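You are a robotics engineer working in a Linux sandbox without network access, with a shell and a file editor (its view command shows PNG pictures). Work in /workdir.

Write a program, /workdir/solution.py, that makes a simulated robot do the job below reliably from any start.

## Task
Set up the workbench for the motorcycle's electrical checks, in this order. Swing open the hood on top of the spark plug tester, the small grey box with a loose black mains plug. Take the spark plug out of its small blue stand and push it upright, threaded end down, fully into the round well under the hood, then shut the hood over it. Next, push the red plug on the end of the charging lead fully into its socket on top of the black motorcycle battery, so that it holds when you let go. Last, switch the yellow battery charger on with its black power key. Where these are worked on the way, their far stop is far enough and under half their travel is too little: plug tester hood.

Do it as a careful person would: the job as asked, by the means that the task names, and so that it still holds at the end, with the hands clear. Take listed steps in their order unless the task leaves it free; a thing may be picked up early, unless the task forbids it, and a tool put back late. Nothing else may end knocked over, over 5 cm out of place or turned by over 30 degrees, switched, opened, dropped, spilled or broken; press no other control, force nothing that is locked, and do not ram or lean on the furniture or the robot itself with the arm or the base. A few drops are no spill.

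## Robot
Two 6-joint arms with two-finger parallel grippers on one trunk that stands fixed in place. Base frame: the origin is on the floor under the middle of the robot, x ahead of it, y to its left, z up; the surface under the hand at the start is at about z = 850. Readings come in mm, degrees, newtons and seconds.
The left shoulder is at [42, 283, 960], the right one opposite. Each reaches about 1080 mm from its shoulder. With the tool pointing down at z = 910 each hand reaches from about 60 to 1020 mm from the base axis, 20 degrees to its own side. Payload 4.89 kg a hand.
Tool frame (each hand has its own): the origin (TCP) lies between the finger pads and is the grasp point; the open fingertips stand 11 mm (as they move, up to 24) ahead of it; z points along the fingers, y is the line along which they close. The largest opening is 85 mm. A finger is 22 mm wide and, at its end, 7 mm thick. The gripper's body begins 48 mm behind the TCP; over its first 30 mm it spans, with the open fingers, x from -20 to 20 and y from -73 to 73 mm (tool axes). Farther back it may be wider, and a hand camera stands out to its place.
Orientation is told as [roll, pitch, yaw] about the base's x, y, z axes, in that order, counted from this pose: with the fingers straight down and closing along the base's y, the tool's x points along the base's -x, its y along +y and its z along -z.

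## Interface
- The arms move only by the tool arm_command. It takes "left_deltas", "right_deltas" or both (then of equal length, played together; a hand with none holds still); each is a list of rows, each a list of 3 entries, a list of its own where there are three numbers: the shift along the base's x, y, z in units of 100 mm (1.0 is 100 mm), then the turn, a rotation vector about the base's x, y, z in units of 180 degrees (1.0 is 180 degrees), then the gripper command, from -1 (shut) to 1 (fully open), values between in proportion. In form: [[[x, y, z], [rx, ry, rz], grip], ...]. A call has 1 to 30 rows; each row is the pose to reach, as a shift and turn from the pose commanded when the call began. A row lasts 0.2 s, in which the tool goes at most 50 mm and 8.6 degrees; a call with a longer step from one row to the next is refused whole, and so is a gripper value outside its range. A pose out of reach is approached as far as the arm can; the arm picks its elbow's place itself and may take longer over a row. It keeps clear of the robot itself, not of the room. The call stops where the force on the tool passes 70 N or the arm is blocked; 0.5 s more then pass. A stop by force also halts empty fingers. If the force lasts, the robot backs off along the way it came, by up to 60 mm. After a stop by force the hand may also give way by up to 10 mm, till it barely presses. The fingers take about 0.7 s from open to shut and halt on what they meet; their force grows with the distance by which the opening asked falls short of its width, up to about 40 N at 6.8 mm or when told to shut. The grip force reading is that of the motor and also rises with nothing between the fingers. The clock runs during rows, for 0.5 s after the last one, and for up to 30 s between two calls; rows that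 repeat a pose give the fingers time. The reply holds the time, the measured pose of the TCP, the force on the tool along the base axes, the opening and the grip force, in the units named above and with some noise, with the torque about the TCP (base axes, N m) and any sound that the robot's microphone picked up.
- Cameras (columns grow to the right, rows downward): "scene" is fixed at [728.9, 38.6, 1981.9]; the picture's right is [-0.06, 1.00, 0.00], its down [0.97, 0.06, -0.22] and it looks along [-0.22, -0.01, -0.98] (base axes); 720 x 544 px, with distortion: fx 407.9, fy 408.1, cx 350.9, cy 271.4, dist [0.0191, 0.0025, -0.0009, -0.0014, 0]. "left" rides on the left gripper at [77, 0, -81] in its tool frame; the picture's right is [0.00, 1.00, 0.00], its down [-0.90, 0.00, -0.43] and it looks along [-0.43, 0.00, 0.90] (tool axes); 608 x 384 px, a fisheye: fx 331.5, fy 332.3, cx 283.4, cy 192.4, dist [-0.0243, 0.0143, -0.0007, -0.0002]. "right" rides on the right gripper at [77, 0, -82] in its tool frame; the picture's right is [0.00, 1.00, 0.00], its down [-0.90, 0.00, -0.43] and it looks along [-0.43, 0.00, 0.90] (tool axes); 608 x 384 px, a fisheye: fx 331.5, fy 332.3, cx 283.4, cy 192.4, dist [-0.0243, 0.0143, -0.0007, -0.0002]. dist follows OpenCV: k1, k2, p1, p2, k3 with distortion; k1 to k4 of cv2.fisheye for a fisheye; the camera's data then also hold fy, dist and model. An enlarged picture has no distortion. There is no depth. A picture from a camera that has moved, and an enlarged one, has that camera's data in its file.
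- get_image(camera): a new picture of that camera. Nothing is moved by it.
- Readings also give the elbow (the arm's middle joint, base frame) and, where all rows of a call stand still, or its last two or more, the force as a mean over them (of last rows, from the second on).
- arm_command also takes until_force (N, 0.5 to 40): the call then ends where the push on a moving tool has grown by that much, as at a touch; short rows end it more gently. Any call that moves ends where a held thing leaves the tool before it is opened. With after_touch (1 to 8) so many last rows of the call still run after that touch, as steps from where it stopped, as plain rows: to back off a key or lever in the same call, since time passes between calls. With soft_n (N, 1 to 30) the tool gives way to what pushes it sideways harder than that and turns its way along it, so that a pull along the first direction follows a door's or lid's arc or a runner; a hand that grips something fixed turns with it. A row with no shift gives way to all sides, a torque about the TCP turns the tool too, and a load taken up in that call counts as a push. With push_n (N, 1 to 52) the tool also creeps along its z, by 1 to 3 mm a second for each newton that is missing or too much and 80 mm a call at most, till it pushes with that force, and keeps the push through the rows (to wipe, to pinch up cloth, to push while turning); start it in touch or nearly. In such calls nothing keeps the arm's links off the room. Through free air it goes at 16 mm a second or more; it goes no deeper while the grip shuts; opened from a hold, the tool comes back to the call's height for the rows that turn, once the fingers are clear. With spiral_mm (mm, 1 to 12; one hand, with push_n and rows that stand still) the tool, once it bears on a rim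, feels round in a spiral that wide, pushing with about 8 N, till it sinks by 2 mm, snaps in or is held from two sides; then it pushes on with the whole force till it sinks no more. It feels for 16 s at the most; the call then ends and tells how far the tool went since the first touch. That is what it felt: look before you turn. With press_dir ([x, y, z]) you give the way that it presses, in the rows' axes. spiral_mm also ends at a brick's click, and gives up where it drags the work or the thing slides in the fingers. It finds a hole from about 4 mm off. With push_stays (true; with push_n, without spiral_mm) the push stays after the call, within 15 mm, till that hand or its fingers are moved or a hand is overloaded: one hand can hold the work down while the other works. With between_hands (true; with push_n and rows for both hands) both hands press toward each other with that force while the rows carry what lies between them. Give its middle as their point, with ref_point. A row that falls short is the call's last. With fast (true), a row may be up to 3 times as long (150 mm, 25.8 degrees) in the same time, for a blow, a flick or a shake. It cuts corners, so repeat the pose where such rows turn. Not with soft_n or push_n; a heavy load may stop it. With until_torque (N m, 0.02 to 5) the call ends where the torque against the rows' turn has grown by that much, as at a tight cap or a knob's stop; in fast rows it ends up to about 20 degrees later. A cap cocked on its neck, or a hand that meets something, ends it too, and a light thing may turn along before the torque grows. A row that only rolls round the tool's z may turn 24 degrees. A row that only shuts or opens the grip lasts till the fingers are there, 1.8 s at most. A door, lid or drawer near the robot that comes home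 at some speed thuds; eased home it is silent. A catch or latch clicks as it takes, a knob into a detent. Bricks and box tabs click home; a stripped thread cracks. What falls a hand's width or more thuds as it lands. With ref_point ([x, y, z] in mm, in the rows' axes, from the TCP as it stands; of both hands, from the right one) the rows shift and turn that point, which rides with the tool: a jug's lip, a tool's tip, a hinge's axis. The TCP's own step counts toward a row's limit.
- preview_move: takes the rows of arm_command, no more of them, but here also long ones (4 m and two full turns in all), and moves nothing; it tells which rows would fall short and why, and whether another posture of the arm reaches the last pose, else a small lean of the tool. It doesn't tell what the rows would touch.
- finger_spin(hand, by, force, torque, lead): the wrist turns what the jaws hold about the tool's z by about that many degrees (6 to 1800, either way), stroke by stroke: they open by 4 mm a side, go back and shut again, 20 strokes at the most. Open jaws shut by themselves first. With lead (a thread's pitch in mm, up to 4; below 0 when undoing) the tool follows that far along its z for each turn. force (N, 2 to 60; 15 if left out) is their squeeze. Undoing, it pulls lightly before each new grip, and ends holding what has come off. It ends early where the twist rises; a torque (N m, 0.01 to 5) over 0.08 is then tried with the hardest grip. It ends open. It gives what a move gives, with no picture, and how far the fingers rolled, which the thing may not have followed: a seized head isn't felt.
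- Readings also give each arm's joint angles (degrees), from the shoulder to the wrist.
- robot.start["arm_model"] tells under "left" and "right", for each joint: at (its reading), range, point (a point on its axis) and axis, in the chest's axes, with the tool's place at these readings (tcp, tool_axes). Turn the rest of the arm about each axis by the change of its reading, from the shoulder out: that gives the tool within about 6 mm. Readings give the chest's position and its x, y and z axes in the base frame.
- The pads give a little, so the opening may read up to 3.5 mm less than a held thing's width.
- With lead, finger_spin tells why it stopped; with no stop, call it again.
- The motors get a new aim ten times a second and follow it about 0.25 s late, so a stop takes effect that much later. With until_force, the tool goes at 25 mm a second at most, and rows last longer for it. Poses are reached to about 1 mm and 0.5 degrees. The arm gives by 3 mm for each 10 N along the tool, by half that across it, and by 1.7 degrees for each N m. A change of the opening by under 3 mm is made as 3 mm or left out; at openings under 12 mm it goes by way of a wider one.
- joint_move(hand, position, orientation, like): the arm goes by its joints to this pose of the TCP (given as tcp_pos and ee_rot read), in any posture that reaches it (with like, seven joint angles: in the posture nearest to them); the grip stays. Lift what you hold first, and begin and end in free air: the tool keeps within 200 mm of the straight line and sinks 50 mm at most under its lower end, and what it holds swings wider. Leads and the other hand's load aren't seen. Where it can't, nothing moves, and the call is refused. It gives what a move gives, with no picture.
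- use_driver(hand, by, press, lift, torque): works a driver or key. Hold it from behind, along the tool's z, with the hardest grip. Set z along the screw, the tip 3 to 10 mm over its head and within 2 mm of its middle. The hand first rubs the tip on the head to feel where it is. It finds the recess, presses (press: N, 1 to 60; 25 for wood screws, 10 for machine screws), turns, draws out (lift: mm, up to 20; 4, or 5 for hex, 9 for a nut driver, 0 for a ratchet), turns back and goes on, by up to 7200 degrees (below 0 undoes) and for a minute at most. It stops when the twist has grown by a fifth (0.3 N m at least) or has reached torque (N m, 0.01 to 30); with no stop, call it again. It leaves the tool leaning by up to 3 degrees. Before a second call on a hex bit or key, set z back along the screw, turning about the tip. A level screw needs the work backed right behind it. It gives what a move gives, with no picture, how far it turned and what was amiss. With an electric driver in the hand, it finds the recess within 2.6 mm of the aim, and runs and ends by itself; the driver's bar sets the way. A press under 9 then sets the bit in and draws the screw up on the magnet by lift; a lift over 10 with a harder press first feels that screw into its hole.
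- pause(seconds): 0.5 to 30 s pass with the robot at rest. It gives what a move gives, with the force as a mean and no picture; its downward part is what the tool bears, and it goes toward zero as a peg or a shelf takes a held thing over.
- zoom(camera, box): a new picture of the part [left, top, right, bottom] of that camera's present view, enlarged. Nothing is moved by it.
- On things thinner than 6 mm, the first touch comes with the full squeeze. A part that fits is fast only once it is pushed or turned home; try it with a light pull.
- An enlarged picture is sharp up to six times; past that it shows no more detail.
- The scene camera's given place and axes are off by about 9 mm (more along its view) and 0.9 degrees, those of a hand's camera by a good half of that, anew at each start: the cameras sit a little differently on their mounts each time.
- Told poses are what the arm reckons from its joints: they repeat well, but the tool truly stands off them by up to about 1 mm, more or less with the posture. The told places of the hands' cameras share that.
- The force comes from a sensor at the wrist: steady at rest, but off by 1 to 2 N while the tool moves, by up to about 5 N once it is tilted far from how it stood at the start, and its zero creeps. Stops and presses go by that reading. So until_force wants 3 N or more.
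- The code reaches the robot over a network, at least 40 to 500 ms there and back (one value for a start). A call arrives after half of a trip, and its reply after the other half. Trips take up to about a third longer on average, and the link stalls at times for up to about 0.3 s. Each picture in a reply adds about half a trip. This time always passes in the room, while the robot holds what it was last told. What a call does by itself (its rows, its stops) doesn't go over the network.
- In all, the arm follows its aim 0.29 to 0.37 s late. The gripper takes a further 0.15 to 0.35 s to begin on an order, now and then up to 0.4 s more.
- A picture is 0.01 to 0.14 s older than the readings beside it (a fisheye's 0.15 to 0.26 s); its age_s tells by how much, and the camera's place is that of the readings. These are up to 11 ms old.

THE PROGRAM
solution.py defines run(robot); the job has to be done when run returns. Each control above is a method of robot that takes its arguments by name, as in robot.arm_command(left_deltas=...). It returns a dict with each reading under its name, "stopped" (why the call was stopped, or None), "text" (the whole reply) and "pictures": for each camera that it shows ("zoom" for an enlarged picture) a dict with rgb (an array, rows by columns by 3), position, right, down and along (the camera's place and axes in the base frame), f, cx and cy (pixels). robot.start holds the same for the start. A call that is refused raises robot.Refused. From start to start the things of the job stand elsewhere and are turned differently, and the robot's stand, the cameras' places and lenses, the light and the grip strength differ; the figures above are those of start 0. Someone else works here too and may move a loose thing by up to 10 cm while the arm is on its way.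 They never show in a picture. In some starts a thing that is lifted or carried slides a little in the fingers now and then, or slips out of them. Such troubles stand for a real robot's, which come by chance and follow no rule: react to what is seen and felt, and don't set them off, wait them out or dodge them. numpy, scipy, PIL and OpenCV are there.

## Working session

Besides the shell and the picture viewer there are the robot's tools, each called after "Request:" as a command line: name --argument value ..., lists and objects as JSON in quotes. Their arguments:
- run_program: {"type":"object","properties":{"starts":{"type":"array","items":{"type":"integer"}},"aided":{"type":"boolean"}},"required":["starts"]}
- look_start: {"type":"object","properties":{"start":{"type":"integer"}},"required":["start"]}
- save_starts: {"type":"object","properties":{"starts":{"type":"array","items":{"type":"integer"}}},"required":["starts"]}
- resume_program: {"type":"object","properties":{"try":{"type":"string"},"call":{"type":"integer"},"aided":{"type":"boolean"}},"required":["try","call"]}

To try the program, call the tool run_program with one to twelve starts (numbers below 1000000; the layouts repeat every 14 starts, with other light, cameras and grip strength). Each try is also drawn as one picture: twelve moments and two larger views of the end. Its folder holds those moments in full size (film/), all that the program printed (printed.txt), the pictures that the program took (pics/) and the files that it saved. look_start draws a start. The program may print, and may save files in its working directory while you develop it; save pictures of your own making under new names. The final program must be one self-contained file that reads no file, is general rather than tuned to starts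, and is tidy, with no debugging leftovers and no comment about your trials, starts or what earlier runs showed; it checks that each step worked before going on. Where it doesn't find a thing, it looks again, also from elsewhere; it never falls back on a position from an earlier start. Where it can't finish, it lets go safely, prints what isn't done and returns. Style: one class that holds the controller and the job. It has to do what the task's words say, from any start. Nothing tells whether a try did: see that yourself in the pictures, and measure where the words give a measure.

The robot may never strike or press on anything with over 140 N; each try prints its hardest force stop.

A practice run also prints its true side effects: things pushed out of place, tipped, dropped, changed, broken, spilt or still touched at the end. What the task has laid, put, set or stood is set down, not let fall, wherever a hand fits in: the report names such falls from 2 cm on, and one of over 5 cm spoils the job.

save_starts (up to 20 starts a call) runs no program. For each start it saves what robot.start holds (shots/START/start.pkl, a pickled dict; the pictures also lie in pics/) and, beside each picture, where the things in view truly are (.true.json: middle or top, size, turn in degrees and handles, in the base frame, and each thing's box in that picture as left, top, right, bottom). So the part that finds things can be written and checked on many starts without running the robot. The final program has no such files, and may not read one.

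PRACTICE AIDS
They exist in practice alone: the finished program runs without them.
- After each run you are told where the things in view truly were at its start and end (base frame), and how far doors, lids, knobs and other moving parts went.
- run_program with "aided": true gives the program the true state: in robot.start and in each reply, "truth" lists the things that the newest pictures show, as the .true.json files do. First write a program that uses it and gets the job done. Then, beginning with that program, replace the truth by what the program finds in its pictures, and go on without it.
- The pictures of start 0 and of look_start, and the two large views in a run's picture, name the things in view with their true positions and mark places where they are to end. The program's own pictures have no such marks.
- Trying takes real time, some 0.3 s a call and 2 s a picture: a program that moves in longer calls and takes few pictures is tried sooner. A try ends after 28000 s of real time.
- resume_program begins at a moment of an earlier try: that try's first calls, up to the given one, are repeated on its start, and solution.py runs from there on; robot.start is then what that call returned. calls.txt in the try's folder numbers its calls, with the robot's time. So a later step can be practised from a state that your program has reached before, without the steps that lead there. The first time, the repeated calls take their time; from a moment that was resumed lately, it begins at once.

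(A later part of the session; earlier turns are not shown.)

```bash
cd /workdir && sed -n 330,600p main.py
```

```text
    def switch_on(self):
        hand = self.locate('charger')
        if not self.display_lit(hand):
            self.press(hand, 'charger', POWER_KEY, 8)
            if not self.display_lit(hand):
                raise RuntimeError('its display stays blank')

    def press(self, hand, name, point, depth):
        """Presses a point on top of a thing lightly with the shut fingertips."""
        def tip_at(yaw, pitch):
            return pose(apply(self.where[name], point), yaw, pitch) @ pose([-11 * np.sign(pitch), 0, 24])

        options = [(tip_at(yaw, pitch), abs(yaw) / 20) for yaw in range(-60, 61, 20) for pitch in (-28, -20)]
        touch = inv(self.where[name]) @ self.choose(hand, options, 0, name)
        self.travel(hand, up(40) @ self.where[name] @ touch, 0)
        touch = self.confirm(hand, name) @ touch
        self.reach(hand, up(40) @ touch, up(10) @ touch)
        self.move(hand, up(-depth) @ touch, 1, until_force=7)
        self.move(hand, up(30) @ touch)

    def withdraw(self):
        if self.holding():
            hand, origin = self.load.hand, self.load.origin
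            self.travel(hand, up(40) @ origin, height=BENCH)
            self.move(hand, up(-3) @ origin, 4, until_force=4)
            self.let_go(hand, 45)
        self.park(*SIDES)

    # Moving

    def at(self, hand):
        roll, pitch, yaw = self.reading[f'{hand}_ee_rot']
        return pose(self.reading[f'{hand}_tcp_pos'], yaw, pitch, roll)

    def force(self, hand):
        return self.reading[f'{hand}_contact_force'][2]

    def width(self, hand):
        return self.reading[f'{hand}_grip_width']

    def holding(self):
        """Whether a plug is in the fingers. One that has gone will be looked for under the hand."""
        if self.load and self.width(self.load.hand) < self.load.plug.width - 4:
            self.where[self.load.plug.name] = pose([*self.at(self.load.hand)[:2, 3], BENCH])
            self.load = None
        return self.load is not None

    def hand_for(self, y):
        """The hand that is to work at this side; the other one is taken out of its way."""
        hand = self.load.hand if self.load else 'left' if y > 10 else 'right'
        self.park(*(other for other in SIDES if other != hand))
        return hand

    def rows(self, hand, poses):
        now = self.at(hand)
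        turns = Rotation.from_matrix([p[:3, :3] @ now[:3, :3].T for p in poses]).as_rotvec() / np.pi
        grip = 2 * self.opening[hand] / WIDE - 1
        return {f'{hand}_deltas': [[((p - now)[:3, 3] / 100).tolist(), turn.tolist(), grip]
                                   for p, turn in zip(poses, turns)]}

    def command(self, hand, poses, **options):
        self.reading = self.robot.arm_command(**self.rows(hand, poses), **options)
        if self.load and not self.holding():
            raise RuntimeError('it slipped out of the fingers')

    def follow(self, hand, poses, **options):
        """Runs the hand through poses. Tells whether it ended at a touch that was asked for."""
        for first in range(0, len(poses), 24):
            part = poses[first:first + 24]
            self.command(hand, part + part[-1:], **options)
            if self.reading['stopped'] and 'until_force' in options:
                return True
            if self.reading['stopped'] or 'out of reach' in self.reading['text']:
                raise RuntimeError(self.reading['stopped'] or 'the place is out of reach')
        return False

    @staticmethod
    def line(start, goal, step=35, turn=7):
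        """Poses on the way from start to goal. The yaw never passes through 180, so the wrist doesn't wind up."""
        a, b = (np.r_[p[:3, 3], angles(p)] for p in (start, goal))
        count = int(max(gap(start, goal) / step, np.abs(b - a)[3:].sum() / turn)) + 1
        return [pose(p[:3], *p[3:]) for p in np.linspace(a, b, count + 1)[1:]]

    def move(self, hand, goal, step=35, **options):
        return self.follow(hand, self.line(self.at(hand), goal, step), **options)

    def reach(self, hand, *goals):
        """Goes slowly through goals that lie close to things, and backs off if it meets anything."""
        start = self.at(hand)
        if any(self.move(hand, goal, 5, until_force=6) for goal in goals) and gap(self.at(hand), goals[-1]) > 3:
            self.blocked.append(self.at(hand))
            self.move(hand, start)
            raise RuntimeError('something is in the way')

    def ceiling(self, hand, frame):
        """The greatest height to which the arm can lift the hand from a pose."""
        x, y, z = apply(frame, WRIST) - np.multiply(SHOULDER, [1, SIDES[hand], 1])
        return frame[2, 3] - z + np.sqrt(max(ARM ** 2 - x ** 2 - y ** 2, 0))

    def route(self, hand, goal, height=SAFE):
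        """Poses from over the hand to over the goal: at height, or higher if known things are in the way."""
        start = self.at(hand)
        if norm((goal - start)[:2, 3]) < 30 and alike(goal, start):
            height = BENCH
        for level in range(int(np.clip(goal[2, 3], height, SAFE)), SAFE + 200, 20):
            way = [up(max(min(level, self.ceiling(hand, p)) - p[2, 3], 0)) @ p
                   for p in [start] + self.line(start, goal)]
            if self.clearance(hand, way, self.width(hand)) > 12:
                break
        return way

    def travel(self, hand, goal, opening=None, height=SAFE):
        way = self.route(hand, goal, height)
        self.move(hand, way[0])
        self.opening[hand] = self.opening[hand] if opening is None else opening
        self.follow(hand, [p for leg in zip(way, way[1:]) for p in self.line(*leg, 45, 8)])
        if gap(way[-1], goal) > 1:
            self.reach(hand, goal)

    def park(self, *hands):
        for hand in hands:
            goal = pose([560, 420 * SIDES[hand], 1260])
            if gap(self.at(hand), goal) > 20:
                self.travel(hand, goal)

    def grip(self, hand, opening, expected):
        self.opening[hand] = opening
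        self.command(hand, [self.at(hand)] * 2)
        if abs(self.width(hand) - expected) > 3:
            self.blocked.append(self.at(hand))
            raise RuntimeError(f'the fingers stand at {self.width(hand):.0f} mm instead of {expected:.0f}')

    def let_go(self, hand, opening):
        self.load = None
        self.opening[hand] = opening
        self.command(hand, [self.at(hand)] * 2)
        self.move(hand, self.at(hand) @ up(50), 15)

    def choose(self, hand, options, opening, target):
        """Of pairs of pose and cost, a pose within reach: cheap, near to upright and clear of all but the target."""
        def merit(option):
            goal, cost = option
            cost += np.abs(angles(goal)) @ [0.02, 0.05, 0.3]
            cost += sum(20 for other in self.blocked if alike(goal, other) and norm((goal - other)[:2, 3]) < 30)
            return min(self.clearance(hand, [goal], opening, target), 18) - cost

        for goal, _ in sorted((option for option in options if option[0][2, 2] > 0.45), key=merit, reverse=True):
            way = self.route(hand, goal)[::3] + [goal]
            if 'fall short' not in self.robot.preview_move(**self.rows(hand, way))['text']:
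                return goal
        raise RuntimeError(f'the hand has no way to get at the {target}')

    @staticmethod
    def fingers(opening):
        tip = 11 + 13 * np.sqrt(1 - min(opening / WIDE, 1) ** 2)
        return [(box(xs, side * (opening / 2 + np.array(ys)), zs), None) for side in (-1, 1)
                for xs, ys, zs in (((-11.5, 11.5), (0, 13), (-tip, 25)), ((-17, 17), (4, 33), (22, 60)))]

    def clearance(self, hand, poses, opening, target=None):
        """The least distance from the hand and its load, at any of the poses, to the things that are known."""
        parts = [points for points, _ in self.fingers(opening)]
        parts += [box((-17, 17), (-68, 68), (60, 85)), box((-34, 55), (-34, 34), (85, 150)),
                  box((-98, -34), (-15, 15), (83, 118))]
        if self.load and self.load.hand == hand:
            parts.append(apply(self.load.hold, box((-10, 10), (-10, 10), (0, 30))))
            target = self.load.plug.name
        points = np.vstack([lattice(part) for part in parts])
        points = np.vstack([apply(p, points) for p in poses])
        return min(distance(points, self.known(self.where.keys() - {target})).min(), points[:, 2].min() - BENCH + 15)

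    def known(self, names):
        return [part for name in names for part in placed(self.where[name], self.models[name])]

    # Finding things

    def watch(self, hand, place, height=SAFE):
        """Holds the hand's camera over a place, which it then sees a little above the middle of its picture."""
        x, y, z = place[:3, 3]
        pitch = -np.clip((np.hypot(x, y) - 750) / 7, 0, 28)
        eye = apply(pose(pitch=pitch), self.mount[hand][:3, 3])
        back = eye[0] + (height + eye[2] - z) * np.tan(np.radians(18 - pitch))
        self.travel(hand, pose([x - back, y, height], pitch=pitch), None if self.load else WIDE)

    def locate(self, name):
        """Finds a thing and measures its pose from close by. Gives the hand whose camera then looks at it."""
        middle = up(corners(MODELS[name])[:, 2].max() / 2)
        for found in self.sightings(name):
            for _ in range(3):
                if found is None:
                    break
                aim = found @ middle
                hand = self.hand_for(aim[1, 3])
                self.watch(hand, aim)
                found = self.spot(hand, name, aim[:2, 3], 120)
                if found is not None and gap(found @ middle, aim) < 40:
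                    found = self.measure(hand, name, found) if name in RESTS else found
                    if found is not None:
                        self.where[name] = found
                        return hand
        raise RuntimeError(f'the {name} is nowhere to be seen')

    def sightings(self, name):
        """Where a thing last was, then where the scene camera sees it, then what the hands see from lookouts."""
        yield self.where.get(name)
        self.park(*SIDES)
        yield self.spot('scene', name, (650, 0), 500)
        for x, y in LOOKOUTS:
            hand = self.hand_for(y)
            self.watch(hand, pose([x, y, BENCH]), SAFE + 130)
            yield self.spot(hand, name, (x, y), 250)

    def spot(self, camera, name, middle, reach):
        """The pose of a thing that rests within reach of middle, or None if the camera doesn't show it there."""
        parts, rests = self.models[name], RESTS.get(name, [up(0)])
        span = reach + np.abs(corners(placed(rests[0], parts))[:, :2]).max()
        view = self.view(camera, box((-span, span), (-span, span), [BENCH]) + [*middle, 0])
        leads = [self.best_fit([view], parts, [guess @ rest], SLIDING, 10)
                 for rest in rests for guess in self.search(view, placed(rest, parts), middle, reach)]
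        best, least = None, 0.5
        for guess, promise in sorted(leads, key=lambda lead: -lead[1])[:10]:
            if promise < 0.3 or least > 0.6:
                break
            if name in RESTS:
                found, quality = self.examine(camera, name, tumbled(guess, parts), FREE, 10)
            else:
                found, quality = self.examine(camera, name, [guess], SLIDING if camera in SIDES else FLOATING)
            if quality > least:
                best, least = found, quality
        return best

    def examine(self, camera, name, guesses, give, reach=5, parts=None):
        """Fits a thing's model to an enlarged picture of the guessed poses."""
        parts = parts or self.models[name]
        view = self.view(camera, np.vstack([apply(guess, corners(parts)) for guess in guesses]), name)
        return self.best_fit([view], parts, guesses, give, reach, least=80)

    def check(self, camera, name, guesses, give, parts=None):
        """The pose at which a thing is seen, close to one of the guesses; None if it is at none."""
        found, quality = self.examine(camera, name, guesses, give, parts=parts)
        return found if quality > 0.45 else None

    def measure(self, hand, name, guess):
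        """The pose of a plug, however it stands or lies, from views from two sides; None if they don't agree."""
        parts, start, views = MODELS[name], self.at(hand), []
        guesses = tumbled(guess, parts)
        for aside in ([0, -70, 0], [60, 70, 0]):
            self.travel(hand, pose(aside) @ start)
            views.append(self.view(hand, np.vstack([apply(guess, corners(parts)) for guess in guesses]), name))
        (x, y, z), foot = self.best_fit(views, parts, guesses, FREE, 10)[0][:3, 2:].T
        heading, tilt = np.degrees([np.arctan2(y, x), np.arctan2(np.hypot(x, y), z)])
        found = pose(foot, heading, tilt)
        ends = [found, found @ pose([0, 0, corners(parts)[:, 2].max()], pitch=180)] if tilt > 8 else [pose(foot)]
        guesses = [end @ pose(yaw=spin) for end in ends for spin in range(0, 360, 15)]
        found, quality = self.best_fit(views, parts, guesses, FREE if tilt > 8 else UPRIGHT)
        return found if quality > 0.45 else None

    def confirm(self, hand, name, give=SLIDING):
        """A last look before a thing is touched, as it may have been moved."""
        found = self.check(hand, name, [self.where[name]], give)
        if found is None or gap(found, self.where[name]) > 6:
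            raise RuntimeError(f'the {name} is no longer where it was')
        self.where[name] = found
        return found

    def measure_hold(self):
        """Sees how far the load sticks out of the fingers, as it may have slid. Its upper end is in their shade."""
        hand, name = self.load.hand, self.load.plug.name
        guesses = [self.at(hand) @ self.load.hold @ up(-slide) for slide in range(-5, 21, 5)]
        found = self.check(hand, name, guesses, SINKING, MODELS[name][:2] + blank(MODELS[name][2:]))
        if found is not None:
            self.load.hold = inv(self.at(hand)) @ found
```

```bash
cd /workdir && sed -n 600,853p main.py; cat dev.py exfault.py mk.sh lg.sh ed.py
```

```text
            self.load.hold = inv(self.at(hand)) @ found

    def hood_angle(self, hand):
        self.watch(hand, self.where['tester'] @ up(100))
        hinge = self.confirm(hand, 'tester') @ HINGE
        found = self.check(hand, 'hood', [hinge @ pose(pitch=a) for a in range(0, HOOD_OPEN + 1, 5)], SWINGING)
        if found is None:
            raise RuntimeError("the hood can't be made out")
        self.models['tester'] = TESTER + blank(placed(inv(self.where['tester']) @ found, HOOD))
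        return np.degrees(np.arctan2(*(inv(hinge) @ found)[[0, 2], 2]))

    def display_lit(self, hand):
        """Whether the charger's display shows dark figures."""
        self.watch(hand, self.where['charger'] @ up(70))
        points = apply(self.confirm(hand, 'charger'), DISPLAY)
        view = self.view(hand, points)
        shade = self.sample(view.tones, self.project(view, points)[None])[0, :, 0]
        return np.mean(shade < np.percentile(shade, 70) - 0.4) > 0.02

    def calibrate(self, hand):
        """Finds how the camera sits on the hand, from the bench as seen from several poses and from the fingers."""
        self.hand_for(100 * SIDES[hand])
        lens, told = self.lens[hand], self.mount[hand]
        views, hands = [], []
        for x, y, z, yaw, pitch in CALIBRATION:
            self.move(hand, pose([x, y * SIDES[hand], z], yaw * SIDES[hand], pitch))
            views.append(self.zoom(hand, [lens['cx'] - 170, 0, lens['cx'] + 170, 340]))
            hands.append(self.at(hand))
        matches = self.match(views)

        def misses(shift, turn, level):
            for view, at in zip(views, hands):
                view.pose = at @ pose(shift, *turn) @ told
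            return np.concatenate([self.transfer(*match, level).ravel() / np.sqrt(1 + len(match[2]) / 10)
                                   for match in matches])

        x = least_squares(lambda x: misses(x[:3], x[3:6], x[6]), [0, 0, 0, 0, 0, 0, BENCH], loss='soft_l1').x
        shift, rest = x[:3], x[3:]
        tip = [(side * (6.55 + 4 * np.cos(t)), -6.9 - 4 * np.sin(t)) for side in (-1, 1) for t in np.arange(4) / 1.91]
        profile = tip + [(-10.55, 26), (10.55, 26)]
        fingers = [(box((-10, 10), (47.5 * side, 72.5 * side), (-3, 60)), None) for side in (-1, 1)]
        fingers += [(np.array([[x, y * side, z] for x, z in profile for y in ys]), colour)
                    for ys, colour in (((44.5, 49.5), (60, 60, 60)), ((42.5, 44.5), DARK)) for side in (-1, 1)]
        fingers += [(box((-12, 12), (41.5 * side, 72.5 * side), (25, 60)), None) for side in (-1, 1)]
        still = SimpleNamespace(**vars(views[0]))
        still.tones, still.front, still.behind = np.mean([view.tones for view in views], 0), [], []
        for _ in range(2):
            still.pose = pose((0, 0, 0), *rest[:3]) @ told
            found, quality = self.best_fit([still], fingers, [pose(-shift)], (100, 100, 100, 0, 0, 0), 3)
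            shift = -found[:3, 3]
            rest = least_squares(lambda x: misses(shift, x[:3], x[3]), rest, loss='soft_l1').x
        if quality < 0.5 or abs(rest[3] - BENCH) > 5:
            raise RuntimeError(f"the {hand} hand's camera could not be calibrated")
        self.mount[hand] = pose(shift, *rest[:3]) @ told

    def match(self, views):
        """For pairs of views, the pixels in both that show the same marks on the bench."""
        sift = cv2.SIFT_create(2500, contrastThreshold=0.015)
        marks = [sift.detectAndCompute(view.grey, None) for view in views]
        matches = []
        for (first, (keys1, codes1)), (second, (keys2, codes2)) in itertools.combinations(zip(views, marks), 2):
            pairs = [(keys1[best.queryIdx].pt, keys2[best.trainIdx].pt) for best, other
                     in cv2.BFMatcher().knnMatch(codes1, codes2, k=2) if best.distance < 0.8 * other.distance]
            a, b = np.reshape(pairs, (-1, 2, 2)).swapaxes(0, 1) - 0.25
            near = norm(self.transfer(first, second, a, b, BENCH), axis=1) < 40
            if near.sum() >= 12:
                flat = cv2.findHomography(a[near], b[near], cv2.RANSAC, 1.2)[1][:, 0] > 0
                if flat.sum() >= 10:
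                    matches.append((first, second, a[near][flat], b[near][flat]))
        if len(matches) < 4:
            raise RuntimeError('too few marks are seen on the bench')
        return matches

    def transfer(self, first, second, a, b, level):
        """How far pixels a of one view, taken to lie on a level, fall from pixels b in another."""
        eye = first.pose[:3, 3]
        rays = np.c_[(a - first.centre) / first.f, np.ones(len(a))] @ first.pose[:3, :3].T
        return self.project(second, eye + rays * (level - eye[2]) / rays[:, 2:]) - b

    # Pictures

    @staticmethod
    def told_pose(picture):
        axes = np.transpose([picture['right'], picture['down'], picture['along']])
        matrix = pose(picture['position'])
        matrix[:3, :3] = Rotation.from_matrix(axes).as_matrix()
        return matrix

    def eye(self, camera):
        return self.at(camera) @ self.mount[camera] if camera in SIDES else self.told_pose(self.lens[camera])

    def view(self, camera, points, subject=None):
        """An enlarged picture of the points, with what is known to lie in front of its subject and behind it."""
        lens = self.lens[camera]
        seen = apply(inv(self.eye(camera)), points)
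        off = norm(seen[:, :2], axis=1, keepdims=True)
        spread = np.arctan2(off, seen[:, 2:]) / off if lens.get('model') == 'fisheye' else 1 / seen[:, 2:]
        px = [lens['cx'], lens['cy']] + lens['f'] * seen[:, :2] * spread
        margin = 6 + 12 * lens['f'] / norm(seen, axis=1).mean()
        size = np.array(lens['rgb'].shape[1::-1])
        low = np.clip(px.min(0) - margin, 0, size - 30)
        view = self.zoom(camera, [*low, *np.clip(px.max(0) + margin, low + 30, size)])
        if camera in SIDES:
            view.front = placed(self.at(camera), self.fingers(self.width(camera)))
        if self.load and self.load.hand == camera and self.load.plug.name != subject:
            view.front += blank(placed(self.at(camera) @ self.load.hold, MODELS[self.load.plug.name]))
        if camera in SIDES and subject in ('hood', 'spark plug', 'charging plug'):
            near = [name for name in ('stand', 'tester', 'battery')
                    if name in self.where and norm((self.where[name][:3, 3] - points.mean(0))[:2]) < 120]
            view.behind = [(part, colour) for part, colour in self.known(near) if colour]
        return view

    def zoom(self, camera, region):
        self.reading = self.robot.pause(seconds=0.5)
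        picture = self.robot.zoom(camera=camera, box=[int(edge) for edge in region])['pictures']['zoom']
        rgb = np.asarray(picture['rgb'])
        return SimpleNamespace(grey=cv2.cvtColor(rgb, cv2.COLOR_RGB2GRAY), pose=self.eye(camera), f=picture['f'],
                               tones=cv2.GaussianBlur(self.tones(rgb), (0, 0), 1), front=[], behind=[],
                               centre=np.array([picture['cx'], picture['cy']]), size=np.array(rgb.shape[1::-1]))

    @staticmethod
    def tones(rgb):
        """Colours as log brightness and two log ratios, so that steps between them don't depend on the light."""
        mix = np.array([[1 / 3, 2, 0], [1 / 3, -2, -2], [1 / 3, 0, 2]], np.float32)
        return np.log(np.asarray(rgb, np.float32) + 12) @ mix

    @staticmethod
    def project(view, points):
        seen = apply(inv(view.pose), points)
        return view.centre + view.f * seen[..., :2] / np.maximum(seen[..., 2:], 1)

    @staticmethod
    def sample(image, px):
        return cv2.remap(image, px.astype(np.float32), None, cv2.INTER_LINEAR, borderMode=cv2.BORDER_REPLICATE)

    def outline(self, view, parts, spacing=5):
        """Points on the visible edges of the parts, with each edge's normal in the picture and step in colour."""
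        layers = view.behind + parts + view.front
        labels = np.full(view.size[::-1], -1, np.int16)
        rings = []
        for label, (points, _) in enumerate(layers):
            px = self.project(view, points)
            ring = cv2.convexHull(px.astype(np.float32), returnPoints=False)[:, 0]
            cv2.fillConvexPoly(labels, np.round(px[ring] * 16).astype(np.int32), label, shift=4)
            rings.append((points[ring], px[ring]))
        colours = self.tones([colour or (np.nan,) * 3 for _, colour in layers] + [WOOD])
        edges = []
        for label in range(len(view.behind), len(view.behind) + len(parts)):
            points, px = (np.vstack([ring, ring[:1]]) for ring in rings[label])
            sides = np.diff(px, axis=0)
            run = np.r_[0, np.cumsum(norm(sides, axis=1))]
            along = np.arange(0, run[-1] - 0.01, np.clip(run[-1] / 30, 2, spacing))
            points = np.transpose([np.interp(along, run, column) for column in points.T])
            sides = sides[np.searchsorted(run, along, 'right') - 1]
            normals = sides[:, ::-1] * [1, -1] / norm(sides, axis=1, keepdims=True)
            px = self.project(view, points)
            inner, outer = (labels.T[tuple(np.clip(np.round(px + normals * shift).astype(int), 0, view.size - 1).T)]
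                            for shift in (-1.3, 1.8))
            steps = colours[label] - colours[outer]
            seen = (inner == label) & (norm(steps, axis=1) > 0.15) & ((px > 3) & (px < view.size - 4)).all(1)
            edges.append(np.c_[points, normals, steps][seen])
        edges = np.vstack(edges)
        return np.split(edges[distance(edges[:, :3], view.behind) > -1], [3, 5], axis=1)

    def best_fit(self, views, parts, guesses, give, reach=5, least=1):
        """Of the fits from several guesses, the pose that explains most edges, and the share of them that is seen.
        An outline with less than the least number of points counts as partly missing."""
        fits = [self.fit(views, parts, guess, give, reach) for guess in guesses]
        found, seen = max(fits, key=lambda fit: np.sum(fit[1] - 0.3))
        return found, seen.sum() / max(len(seen), least)

    def fit(self, views, parts, guess, give, reach):
        """Draws a model onto the edges within reach of it. Gives its pose and how well each edge point is seen."""
        free = np.flatnonzero(give)
        spring = 4 / np.array(give)[free] ** 2
        state = np.zeros(6)
        pivot = pose(guess[:3, 3], np.degrees(np.arctan2(-guess[0, 1], guess[1, 1])))

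        def moved(step):
            return pivot @ pose(step[:3], *step[:2:-1]) @ inv(pivot) @ guess

        for reach in np.geomspace(reach, 0.8, 5):
            probes = [moved(state + probe) @ inv(moved(state)) for probe in 0.1 * np.eye(6)[free]]
            edges = [self.offsets(view, placed(moved(state), parts), probes, reach) for view in views]
            if min(map(len, edges)) < 15:
                return guess, np.zeros(1)
            (shift, trust, pixel), slope = np.vstack(edges).T[:3], np.vstack(edges)[:, 3:] / 0.1
            change = np.zeros(len(free))
            for width in (1, 0.5, 0.3, 0.2, 0.2):
                weight = trust / (1 + ((shift - slope @ change) / (width * np.maximum(reach, 3 * pixel))) ** 2)
                change = np.linalg.solve(slope.T * weight @ slope + np.diag(spring + 0.02),
                                         slope.T @ (weight * shift) - spring * state[free])
            state[free] += change
        return moved(state), trust * (np.abs(shift - slope @ change) < np.maximum(0.6, 1.5 * pixel))

    def offsets(self, view, parts, probes, reach):
        """A row for each point of an outline: how far off its edge is seen, how clearly, the size of a pixel there,
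        and how far each of the probing motions would move the point toward it."""
        points, normals, steps = self.outline(view, parts)
        if not len(points):
            return []
        px = self.project(view, points)
        pixel = norm(points - view.pose[:3, 3], axis=1) / view.f
        shift, trust = self.nearest_edges(view, px, normals, steps, np.ceil(max(reach / pixel.mean(), 2.5)))
        moves = [((self.project(view, apply(probe, points)) - px) * normals).sum(1) * pixel for probe in probes]
        return np.transpose([shift * pixel, trust, pixel, *moves])

    def nearest_edges(self, view, px, normals, steps, span):
        """How far along each normal the picture shows the expected step in colour, and how clearly, from 0 to 1."""
        shifts = np.arange(-span - 1, span + 1.1, 0.5)
        lines = px[:, None] + normals[:, None] * shifts[:, None]
        profile = np.mean([self.sample(view.tones, lines + aside * normals[:, None, ::-1] * [1, -1])
                           for aside in (-2, 0, 2)], 0)
        shifts, size = shifts[2:-2], norm(steps, axis=1)
        drops = np.einsum('nsc,nc->ns', profile[:, :-4] - profile[:, 4:], steps / size[:, None])
        best = np.argmax(drops * np.exp(-0.7 * (shifts / span) ** 2), axis=1)
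        peak = drops[np.arange(len(px)), best]
        weight = (np.maximum(drops - 0.6 * peak[:, None], 0) + 1e-9) * (np.abs(shifts - shifts[best, None]) < 2.1)
        return weight @ shifts / weight.sum(1), np.clip(peak / (0.05 + 0.1 * size), 0, 1) ** 2

    def search(self, view, parts, middle, reach):
        """The poses on the bench at which a model's outline from above agrees best with a view."""
        radius = norm(corners(parts)[:, :2], axis=1).max()
        cell = np.clip(radius / 16, 3, 5)
        above = SimpleNamespace(pose=pose([0, 0, 3000], 90, 180), f=6000, centre=300, size=np.array([600, 600]),
                                front=[], behind=[])
        points, normals, steps = self.outline(above, parts, 2 * cell)
        keep = slice(None, None, len(points) // 90 + 1)
        points, normals, steps = points[keep], normals[keep] @ above.pose[:3, :2].T, steps[keep]
        steps = steps / norm(steps, axis=1, keepdims=True)
        pad, count = int(radius / cell) + 2, int(2 * reach / cell)
        grid = (np.arange(-pad, count + pad) - count / 2) * cell
        levels = BENCH + np.round(points[:, 2] / 5) * 5
        slopes = {}
        for z in set(levels):
            px = self.project(view, box(middle[0] + grid, middle[1] + grid, [z]).reshape(len(grid), -1, 3))
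            blurred = cv2.GaussianBlur(view.tones, (0, 0), 0.9 * cell * view.f / (view.pose[2, 3] - z))
            slope = np.concatenate(np.gradient(self.sample(blurred, px), axis=(0, 1)), -1)
            seen = ((px > 0) & (px < view.size)).all(-1, keepdims=True)
            slopes[z] = seen * slope / np.hypot(norm(slope, axis=-1, keepdims=True), 0.04)
        yaws = np.arange(-180, 180, np.degrees(2.5 * cell / radius))
        scores = np.zeros((len(yaws), count, count), np.float32)
        for score, yaw in zip(scores, yaws):
            cells = np.round(apply(pose(yaw=yaw), points) / cell).astype(int) + pad
            for (i, j, _), z, normal, step in zip(cells, levels, apply(pose(yaw=yaw), normals), steps):
                score -= slopes[z][i:i + count, j:j + count] @ np.outer(normal[:2], step).astype(np.float32).ravel()
        best = scores.max(0)
        peaks = np.argwhere(best == cv2.dilate(best, np.ones((5, 5))))
        return [pose([middle[0] + grid[i + pad], middle[1] + grid[j + pad], BENCH], yaws[scores[:, i, j].argmax()])
                for i, j in peaks[np.argsort(-best[tuple(peaks.T)])[:5]]]


def run(robot):
    Workbench(robot).run()


# ---------------------------------------------------------------- development harness
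import pickle, time, builtins, traceback
np.set_printoptions(precision=1, suppress=True, linewidth=200)
TRUE = {'tester': 'plug tester well', 'stand': 'spark plug stand', 'battery': 'motorcycle battery', 'charger': 'battery charger',
        'spark plug': 'spark plug', 'charging plug': 'charging plug'}
MID = {'spark plug': 41, 'charging plug': 15}
def log(*a):
    with open('log.txt', 'a') as f: builtins.print(*a, file=f)
def print(*a):
    builtins.print(*a); log('!!', *a)
class Spy:
    def __init__(s, robot):
        s.r = robot; s.start = robot.start; s.Refused = robot.Refused; s.T = {}; s.n = 0; s.note(robot.start); s.rgb = None
    def note(s, r):
        for t in r.get('truth', []): s.T[t['name']] = t
    def __getattr__(s, name):
        def call(**k):
            r = getattr(s.r, name)(**k); s.n += 1; s.note(r)
            if name == 'zoom': s.rgb = r['pictures']['zoom']['rgb']
            if name == 'arm_command':
                h = 'left' if 'left_deltas' in k else 'right'
                heard = [l for l in r['text'].split('\n') if l.startswith('heard')]
                if r['stopped'] or heard or 'push_n' in k or 'out of reach' in r['text']:
                    log(f'   #{s.n}', h[0], np.array(r[h + '_tcp_pos']), np.array(r[h + '_ee_rot']), 'F', np.array(r[h + '_contact_force']), 'w', r[h + '_grip_width'],
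                        'PUSH' * ('push_n' in k), (r['stopped'] or '').replace('the force on the tool changed by as much as was asked', 'touch')[:70], *heard,
                        *[l[:200] for l in r['text'].split('\n') if 'out of reach' in l])
            return r
        return call
class Dev(Workbench):
    def __init__(s, robot):
        s.k = 0; s.fits = []; super().__init__(Spy(robot))
    def zoom(s, camera, region):
        v = super().zoom(camera, region); s.k += 1; v.k = s.k; v.camera = camera; s.lastview = v; v.call = s.robot.n
        v.png = cv2.imencode('.png', s.robot.rgb[:, :, ::-1])[1]; v.fits = []; v.T = dict(s.robot.T); s.flush(); s.pending = v
        return v
    def flush(s):
        v = getattr(s, 'pending', None)
        if v: pickle.dump({k: x for k, x in vars(v).items() if k not in ('tones', 'grey')}, open(f'v{v.k:03d}.pkl', 'wb'))
        s.pending = None
    def fit(s, views, parts, guess, give, reach):
        r = super().fit(views, parts, guess, give, reach); views[-1].fits.append((parts, guess, give, reach, r[0], r[1].mean())); return r
    def best_fit(s, views, parts, guesses, give, reach=5, least=1):
        r = super().best_fit(views, parts, guesses, give, reach, least); s.best = (parts, guesses[0], give, reach, *r)
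        for v in views: v.best = s.best
        return r
    def measure(s, hand, name, guess):
        try: return super().measure(hand, name, guess)
        finally:
            v = s.lastview; v.what = name; f = s.best
            log(f'  v{v.k} #{v.call} measure {name} q{f[5]:.2f}', f[4][:3, 3], angles(f[4]), f'tilt {np.degrees(np.arccos(min(f[4][2, 2], 1))):.0f}', s.err(name, f[4]), s.robot.T.get(name, {}).get('yaw'))
    def err(s, name, found):
        t = s.robot.T.get(TRUE.get(name))
        if not t or found is None: return ''
        c = np.array(t.get('centre', t.get('top')), float)
        e = apply(found, [0, 0, MID.get(name, 0)]) - c
        return f"err {e if name in MID else e[:2]}" + (f" tilt {t.get('tilt')}" if name in MID else '')
    def examine(s, camera, name, guess, *a, **k):
        r = super().examine(camera, name, guess, *a, **k); v = s.lastview; v.what = name; f = s.best
        log(f'  v{v.k} #{v.call} check {camera[0]} {name} q{f[5]:.2f}', 'NO' * int(r[1] <= 0.45), f[4][:3, 3], angles(f[4]), s.err(name, f[4])); return r
    def spot(s, camera, name, *a, **k):
        k0 = s.k; t = time.time(); r = super().spot(camera, name, *a, **k); log(f' v{k0 + 1} spot {camera[0]} {name} {time.time() - t:.1f}s', r is not None); return r
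    def measure_hold(s):
        h = s.load.hold; super().measure_hold(); v = s.lastview; v.what = 'hold ' + v.what; l = s.load
        log(f'     hold', [int(f[5] * 100) for f in v.fits], (inv(h) @ l.hold)[:3, 3], 'before', s.err(l.plug.name, s.at(l.hand) @ h))
    def hood_angle(s, hand):
        try: r = None; r = super().hood_angle(hand); return r
        finally:
            v = s.lastview; v.what = 'hood'; log(f'     hood', r and round(r, 1), s.robot.T.get('plug tester hood', {}).get('now'))
    def calibrate(s, hand):
        m = s.mount[hand]
        try: super().calibrate(hand)
        finally:
            d = s.mount[hand] @ inv(m); log('calib', hand, d[:3, 3], angles(d), [round(float(f[5]), 2) for f in s.firstfits()])
    def firstfits(s): return getattr(s, 'stillfits', [])
    def match(s, views):
        s.stillfits = views[0].fits; r = super().match(views); log('  matches', len(r), sum(len(m[2]) for m in r)); return r
    def display_lit(s, hand):
        r = super().display_lit(hand); s.lastview.what = 'lcd'; log(f'  v{s.k} lit', r); return r
    def choose(s, hand, options, opening, target):
        r = super().choose(hand, options, opening, target); log('  choose', hand, r[:3, 3], angles(r), 'clear', round(s.clearance(hand, [r], opening, target), 1)); return r
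    def attempt(s, what, step):
        log(f'== #{s.robot.n} {what}'); return super().attempt(what, step)
def run(robot):
    d = Dev(robot)
    try: d.run()
    except Exception: log(traceback.format_exc()); raise
    finally: d.flush()


class Fault(Dev):
    """Lets each plug slip out several times, somewhere on its usual way."""
    rounds = 4
    def run(s):
        s.rng = np.random.default_rng(int(abs(s.lens['scene']['position'][0]) * 10)); s.left = 0
        s.attempt('survey', s.survey); s.attempt('hood', lambda: s.swing_hood(HOOD_OPEN))
        for plug in s.plugs:
            s.first = None; s.left = s.rounds; fails = 0
            while fails < 3:
                n = s.left
                try: s.plug_in(plug); log('RESULT in', plug.name); break
                except RuntimeError as e:
                    fails = fails + 1 if n == s.left else 0
                    if fails: log('!!', e)
            else: log('RESULT FAILED', plug.name); s.left = 0; s.attempt('away', s.withdraw)
        s.attempt('away', s.withdraw)
    plugs = (SPARK_PLUG, CHARGING_PLUG)
    def pick(s, plug, found):
        if s.first is None: s.first = found
        super().pick(plug, found)
    def carry(s):
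        super().carry()
        if s.left:
            hand, plug = s.load.hand, s.load.plug; a = s.first[:2, 3]; b = s.where[plug.holder][:2, 3] + [-35, 40]
            t = np.clip(s.rng.uniform(-.1, 1.1), 0, 1); foot = s.at(hand) @ s.load.hold
            goal = pose([*(a + t * (b - a) - foot[:2, 3]), 10]) @ s.at(hand); s.travel(hand, goal, height=BENCH)
            d = np.r_[b - a, 0] / norm(b - a) * 30 * (0 < t < 1)
            rows = s.rows(hand, [s.at(hand)] + [pose(d * min(k, 1)) @ s.at(hand) for k in range(3)])
            for r in rows[hand + '_deltas']: r[2] = -0.1
            s.reading = s.robot.arm_command(**rows); s.left -= 1; log('DROP', plug.name, f'{t:.2f}', goal[:3, 3] - [0, 0, BENCH])
            s.command(hand, [s.at(hand)] * 2)
Dev = Fault
#!/bin/bash
cat main.py dev.py "$@" > solution.py && python -c "import solution"
#!/bin/bash
for r in "$@"; do echo "--- $r"; grep 'DROP\|RESULT\|measure\|choose\|!!\|hold \[\|PUSH\|Error\|EXC\|  #' runs/$r/log.txt | sed 's/stopped in row.*hand): //; s/; the commanded pose[^h]*//; s/  */ /g; s/charging plug/red/; s/spark plug/spk/; s/hold \[.*\] \[/hold [/' | cut -c1-130 | head -${N:-60}; done
import re,sys
class Ed:
    def __init__(s,f='main.py'): s.f=f; s.t=open(f).read()
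    def sub(s,a,b):
        assert s.t.count(a)==1,(s.t.count(a),a); s.t=s.t.replace(a,b)
    def method(s,name,text):
        m=re.search(r'(    @staticmethod\n)?    def %s\(.*?\n(?=\n    def |\n    @|\n    # |\n\ndef )'%name,s.t,re.S); assert m,name
        s.t=s.t[:m.start()]+text.lstrip('\n')+s.t[m.end()+(0 if text else 1):]
    def save(s): open(s.f,'w').write(s.t)
```

```bash
cd /workdir && N=80 ./lg.sh 021_start29 021_start32 021_start35 | cut -c1-220
```

```text
--- 021_start29
 v37 #118 measure spk q0.82 [420.5 192.6 855.2] [4.9 0. 0. ] tilt 0 err [ 0.5 -0.4 0.2] tilt 0 -90.0
 choose left [415.5 192.1 917.7] [ 4.9 -15. 0. ] clear 19.7
 choose left [ 395.2 -50.4 1004.2] [ -0.2 -15.2 0.1] clear 9.9
 hold [-0.3 0.1 0.8] before err [ 0.7 -0.4 -0.1] tilt 1
DROP spk 0.28 [401. 136. 163.1]
 v51 #179 measure spk q0.68 [406. 111.2 862.1] [ 159.5 -74.1 -117.1] tilt 97 err [ 0.4 -0.7 -1. ] tilt 95 130.0
 choose left [356.8 71.6 873.7] [-127.9 36.1 17.6] clear 1.2
 #189 l [357. 72.3 878.5] [ 17.4 36.2 -128. ] F [2.1 0.3 2.2] w 16.8 touch
!! something is in the way
 v62 #225 measure spk q0.64 [405.8 111.3 863.5] [-41.4 37.8 98.6] tilt 97 err [ 0.2 -0.7 0.7] tilt 95 130.0
 choose left [352.1 77.1 872.3] [-116.4 29.9 43.4] clear 4.0
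 #235 l [351.4 78.4 878.6] [ 43.4 29.9 -116.4] F [ 3.2 -0.8 1.2] w 16.4 touch
!! something is in the way
 v73 #271 measure spk q0.64 [405.5 111.9 862.9] [-18.2 75. 117.7] tilt 97 err [-0.3 -0.9 -1. ] tilt 95 132.0
 choose left [361.3 67. 875.4] [-136.1 36.9 -2. ] clear -8.9
 #281 l [361.9 66.9 896.8] [ -1.4 36.9 -136.1] F [1.4 0.9 1.4] w 16.0 touchh
!! something is in the way
RESULT FAILED spk
 v81 #307 measure red q0.83 [750.9 35. 849.3] [-1.2 0. 0. ] tilt 0 err [ 0.9 0. -0.7] tilt 0 -90.0
 choose left [750.9 35. 886.3] [-16.2 0. 0. ] clear 23.3
 choose left [ 685. 176.4 1038.9] [-16.2 -0.2 0.1] clear 15.1
 hold [0.1 0.2 0.2] before err [ 0.9 -0.1 -1. ] tilt 0
DROP red 1.00 [649.3 216.2 198.9]
 v95 #363 measure red q0.87 [665.7 195.7 983.5] [-52.8 -16.6 -44.2] tilt 47 err [ 1.2 0.5 -0.2] tilt 47 -136.0
 choose left [ 681.7 211.4 1016.5] [73. 14. 16.2] clear 3.5
 choose left [ 682.5 167. 1040.9] [ 72.7 -30.1 0.1] clear 2.9
 hold [ 0. -0. 0.] before err [1.6 0.1 6.1] tilt 30
DROP red 0.47 [701.7 109.7 200.3]
 v108 #417 measure red q0.95 [ 692. 106.6 1006.2] [ 26.6 37.6 179. ] tilt 142 err [-0.1 0.2 0.3] tilt 39 -104.0
!! the hand has no way to get at the red
 v115 #439 measure red q0.86 [ 692.1 106.6 1005.9] [-24.6 25.1 151. ] tilt 142 err [0.1 0.3 0. ] tilt 39 -104.0
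!! the hand has no way to get at the red
 v122 #461 measure red q0.91 [ 691.7 106.7 1006.3] [ 30.3 37.4 -178.7] tilt 143 err [-0.3 0.4 0.3] tilt 39 -104.0
!! the hand has no way to get at the red
RESULT FAILED red
--- 021_start32
 v37 #118 measure spk q0.72 [419.8 193.1 855.9] [-28.8 0. 0. ] tilt 0 err [-0.2 0.1 0.9] tilt 0 -90.0
 choose left [414.8 192.9 918.4] [ 1.2 -15. -0. ] clear 20.5
 choose left [ 395.2 -49.3 1004.9] [ -0.3 -14.7 -0.1] clear 8.3
 hold [-0.1 -0.2 0.2] before err [1.1 0.6 1.3] tilt 0
DROP spk 1.00 [361.2 -9. 164.9]
 #146 l [ 361.1 -8.8 1093.5] [ -0.2 -14.8 0.1] F [ 1.6 0.7 -0.8] w 0.0 the held thing left the tool; the comman
!! the held thing left the toolhe measured one
 v97 #288 measure spk q0.47 [583.3 151.3 837.8] [-129.6 76.1 -35.8] tilt 79 err [ 215.2 121.2 -105.3] tilt 0 -94.0
 choose left [578.1 95.6 869.1] [-89.4 18.6 7. ] clear 5.7
!! the spk is no longer where it was
!! the spk is nowhere to be seen
RESULT FAILED spk
 v181 #499 measure red q0.85 [750.2 36.3 851.7] [-1.2 0. 0. ] tilt 0 err [0.2 1.3 1.7] tilt 0 -90.0
 choose left [743.4 29.8 890.5] [ 43.8 -30. -0. ] clear 21.1
 choose left [ 698.9 156.1 1041.6] [ 43.5 -29.9 0.1] clear 2.9
 hold [ 0.3 -0.3 -0.8] before err [-0.8 1.2 1.6] tilt 0
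 #527 l [ 729.4 59.3 1053.1] [ -0.6 -30. 43.9] F [ 2.7 -0.5 0.7] w 38.1 heard: thud
DROP red 0.01 [741.9 32.2 203.1]
 v194 #556 measure red q0.81 [784.5 24.3 852.2] [10. 0. 0.] tilt 0 err [0.5 1.3 2.2] tilt 1 -78.0
 choose left [784.5 24.3 889.2] [-5. 0. 0.] clear 21.5
 choose left [ 705.3 163. 1039. ] [-4.8 -0.2 -0.1] clear 15.1
 hold [ 0.2 0.3 -0.7] before err [-1.1 0.8 2. ] tilt 1
 #581 l [ 708.8 123.1 1050.5] [-0.1 0.4 -4.8] F [ 1.8 -0.9 0.4] w 38.1 heard: thud
DROP red 0.36 [721.5 95.9 200.1]
 v207 #610 measure red q0.69 [724.3 34.9 851.7] [-1.3 0. 0. ] tilt 0 err [ 0.3 -0.1 1.7] tilt 3 -90.0
 choose left [717.4 28.4 890.5] [ 43.7 -30. 0. ] clear 21.5
 choose left [ 698.7 156.6 1040.7] [ 43.5 -29.9 0.1] clear 2.9
 hold [-0. 0.1 -0.5] before err [0.6 1.1 0.6] tilt 2
 #637 l [ 729.4 58.9 1051.4] [ -0.4 -30.3 43.5] F [ 2.3 -0.4 1.1] w 38.1 heard: thud
DROP red 0.01 [742.5 31.4 201.3]
 v220 #666 measure red q0.63 [765.8 24.2 850.7] [10. 0. 0.] tilt 0 err [ 0.8 1.2 -0.3] tilt 3 -79.0
 choose left [765.8 24.2 887.7] [-20. 0. 0.] clear 14.5
 choose left [ 705.2 162.7 1039.6] [-20. 0.2 0.2] clear 15.0
 hold [ 0. 0.3 -0. ] before err [1.1 1. 0.6] tilt 2
DROP red 0.80 [686.4 168.9 199.9]
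 v234 #722 measure red q0.84 [ 696.5 165.2 1017.6] [ 68.8 40.1 -169.1] tilt 139 err [-0.6 0.4 0.3] tilt 42 -106.0
!! the hand has no way to get at the red
 v241 #744 measure red q0.93 [ 696.6 165.3 1017.3] [ 3.3 30.3 150.3] tilt 139 err [-0.5 0.5 0. ] tilt 42 -106.0
!! the hand has no way to get at the red
 v248 #766 measure red q0.85 [ 696.6 165.3 1017.1] [ 15.6 35.4 156.9] tilt 139 err [-0.5 0.5 -0.1] tilt 42 -106.0
!! the hand has no way to get at the red
RESULT FAILED red
--- 021_start35
 v37 #118 measure spk q0.81 [420.2 192.6 855.4] [105. 0. 0.] tilt 0 err [0.2 0.6 0.4] tilt 0 -90.0
 choose left [415.2 192.6 917.9] [ -0. -15. 0.] clear 20.0
 choose left [ 394.5 -50.4 1004. ] [ 0.1 -15. 0.2] clear 8.8
 hold [-0.1 -0.2 -0.1] before err [0.4 0.5 0.3] tilt 0
 #144 l [ 365.2 10.7 1014.1] [ 0.3 -15. 0.4] F [ 0.4 -0.1 1.2] w 38.9 heard: thud
DROP spk 0.76 [373.7 39.3 163.9]
 v51 #179 measure spk q0.71 [377.9 40.2 850.2] [-74.9 0. 0. ] tilt 0 err [-0.1 0.2 0.2] tilt 0 -89.0
 choose right [377.8 58.2 913.2] [-89.9 -45. 0. ] clear 13.8
 choose right [ 381.4 -50. 1005. ] [ 0. -45. 0.2] clear 2.7
 hold [0. 0.2 0.2] before err [ 1.1 -0.7 -0.2] tilt 0
DROP spk 0.89 [353.6 11.3 164.5]
!! the spk is nowhere to be seen
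 v201 #565 measure spk q0.49 [582.1 154.1 843.5] [163.9 -58.5 -73.9] tilt 82 err [ 210.5 102.5 -101.6] tilt 0 2.0
 choose left [579.6 96.6 872.1] [-92. 21.7 0.5] clear 10.6
!! the spk is no longer where it was
!! the spk is nowhere to be seen
RESULT FAILED spk
 v279 #764 measure red q0.86 [750.5 35.4 850.2] [-1.5 0. 0. ] tilt 0 err [0.5 0.4 0.2] tilt 0 -90.0
 choose left [743.6 28.9 889. ] [ 43.5 -30. 0. ] clear 27.3
 choose left [ 707. 160.7 1040.5] [ 44. -29.9 -0.3] clear 2.9
 hold [ 0.2 -0.1 -0.3] before err [0.2 1.1 0.1] tilt 0
 #792 l [ 723.3 78.5 1051.3] [ -0.2 -30.3 43.8] F [-0.1 -1.3 2.3] w 37.9 heard: thud
DROP red 0.13 [733.9 50.9 200.7]
 v292 #821 measure red q0.87 [755. 38.8 850.2] [0.7 0. 0. ] tilt 0 err [ 0. -0.2 0.2] tilt 2 -88.0
 choose left [748.4 32. 889. ] [ 45.7 -30. 0. ] clear 26.3
 choose left [ 707.5 161.1 1041.4] [ 45.8 -29.8 -0.2] clear 2.9
 hold [0.1 0.1 0.2] before err [ 0.7 0.6 -0.3] tilt 1
DROP red 0.86 [682.9 177.1 201.1]
 v306 #879 measure red q0.94 [689.5 180.7 983.7] [-78. -41.8 -29.2] tilt 49 err [ 0.8 0.8 -0.5] tilt 50 -136.0
 choose left [ 700.2 201.4 1016.1] [60.7 19.4 -1.1] clear 6.2
 choose left [ 709.5 160.4 1040.8] [ 60.8 -30.2 -0.2] clear 3.3
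 hold [ 0. 0.2 -8.9] before err [0.5 1.8 7.2] tilt 29
 #904 l [ 728. 71.7 1059. ] [ -0.4 -30. 60.8] F [-0.4 -1.6 2.2] w 38.9 heard: thud
DROP red 0.09 [738.8 44.3 209. ]
 v319 #933 measure red q0.74 [753.6 37.2 849.8] [1.7 0. 0. ] tilt 0 err [ 0.6 0.2 -0.2] tilt 2 -87.0
 choose left [747.1 30.3 888.6] [ 46.7 -30. 0. ] clear 27.7
 choose left [ 708.4 160.7 1041.1] [ 46.8 -30.1 0.2] clear 2.9
 hold [ 0.2 -0.2 0.7] before err [ 0.7 1.8 -0.5] tilt 2
 #960 l [ 718.7 90.7 1051.7] [ -0.4 -30.1 47. ] F [-0.1 -1.9 1.6] w 37.9 heard: thud
DROP red 0.20 [730.1 62.9 200.9]
 v332 #989 measure red q0.64 [739.6 46.1 850.5] [-2.4 0. 0. ] tilt 0 err [ 0.6 -0.9 -0.5] tilt 3 -92.0
 choose left [732.6 39.7 889.3] [ 42.6 -30. 0. ] clear 15.9
 choose left [ 707.9 161.3 1041.2] [ 42.7 -29.9 -0.2] clear 2.9
 hold [ 0.1 -0.1 0.4] before err [ 1. 1.3 -0.6] tilt 3
 #1015 l [ 708.4 161.9 1023.8] [ -0.1 -29.7 42.6] F [ 0.4 -2.3 2.1] w 23.3 touch
 #1016 l [ 708.9 162.4 1016.4] [ -0.7 -30.8 43.1] F [-1. 2.3 29.3] w 23.3 PUSH heard: snap
RESULT in red
```

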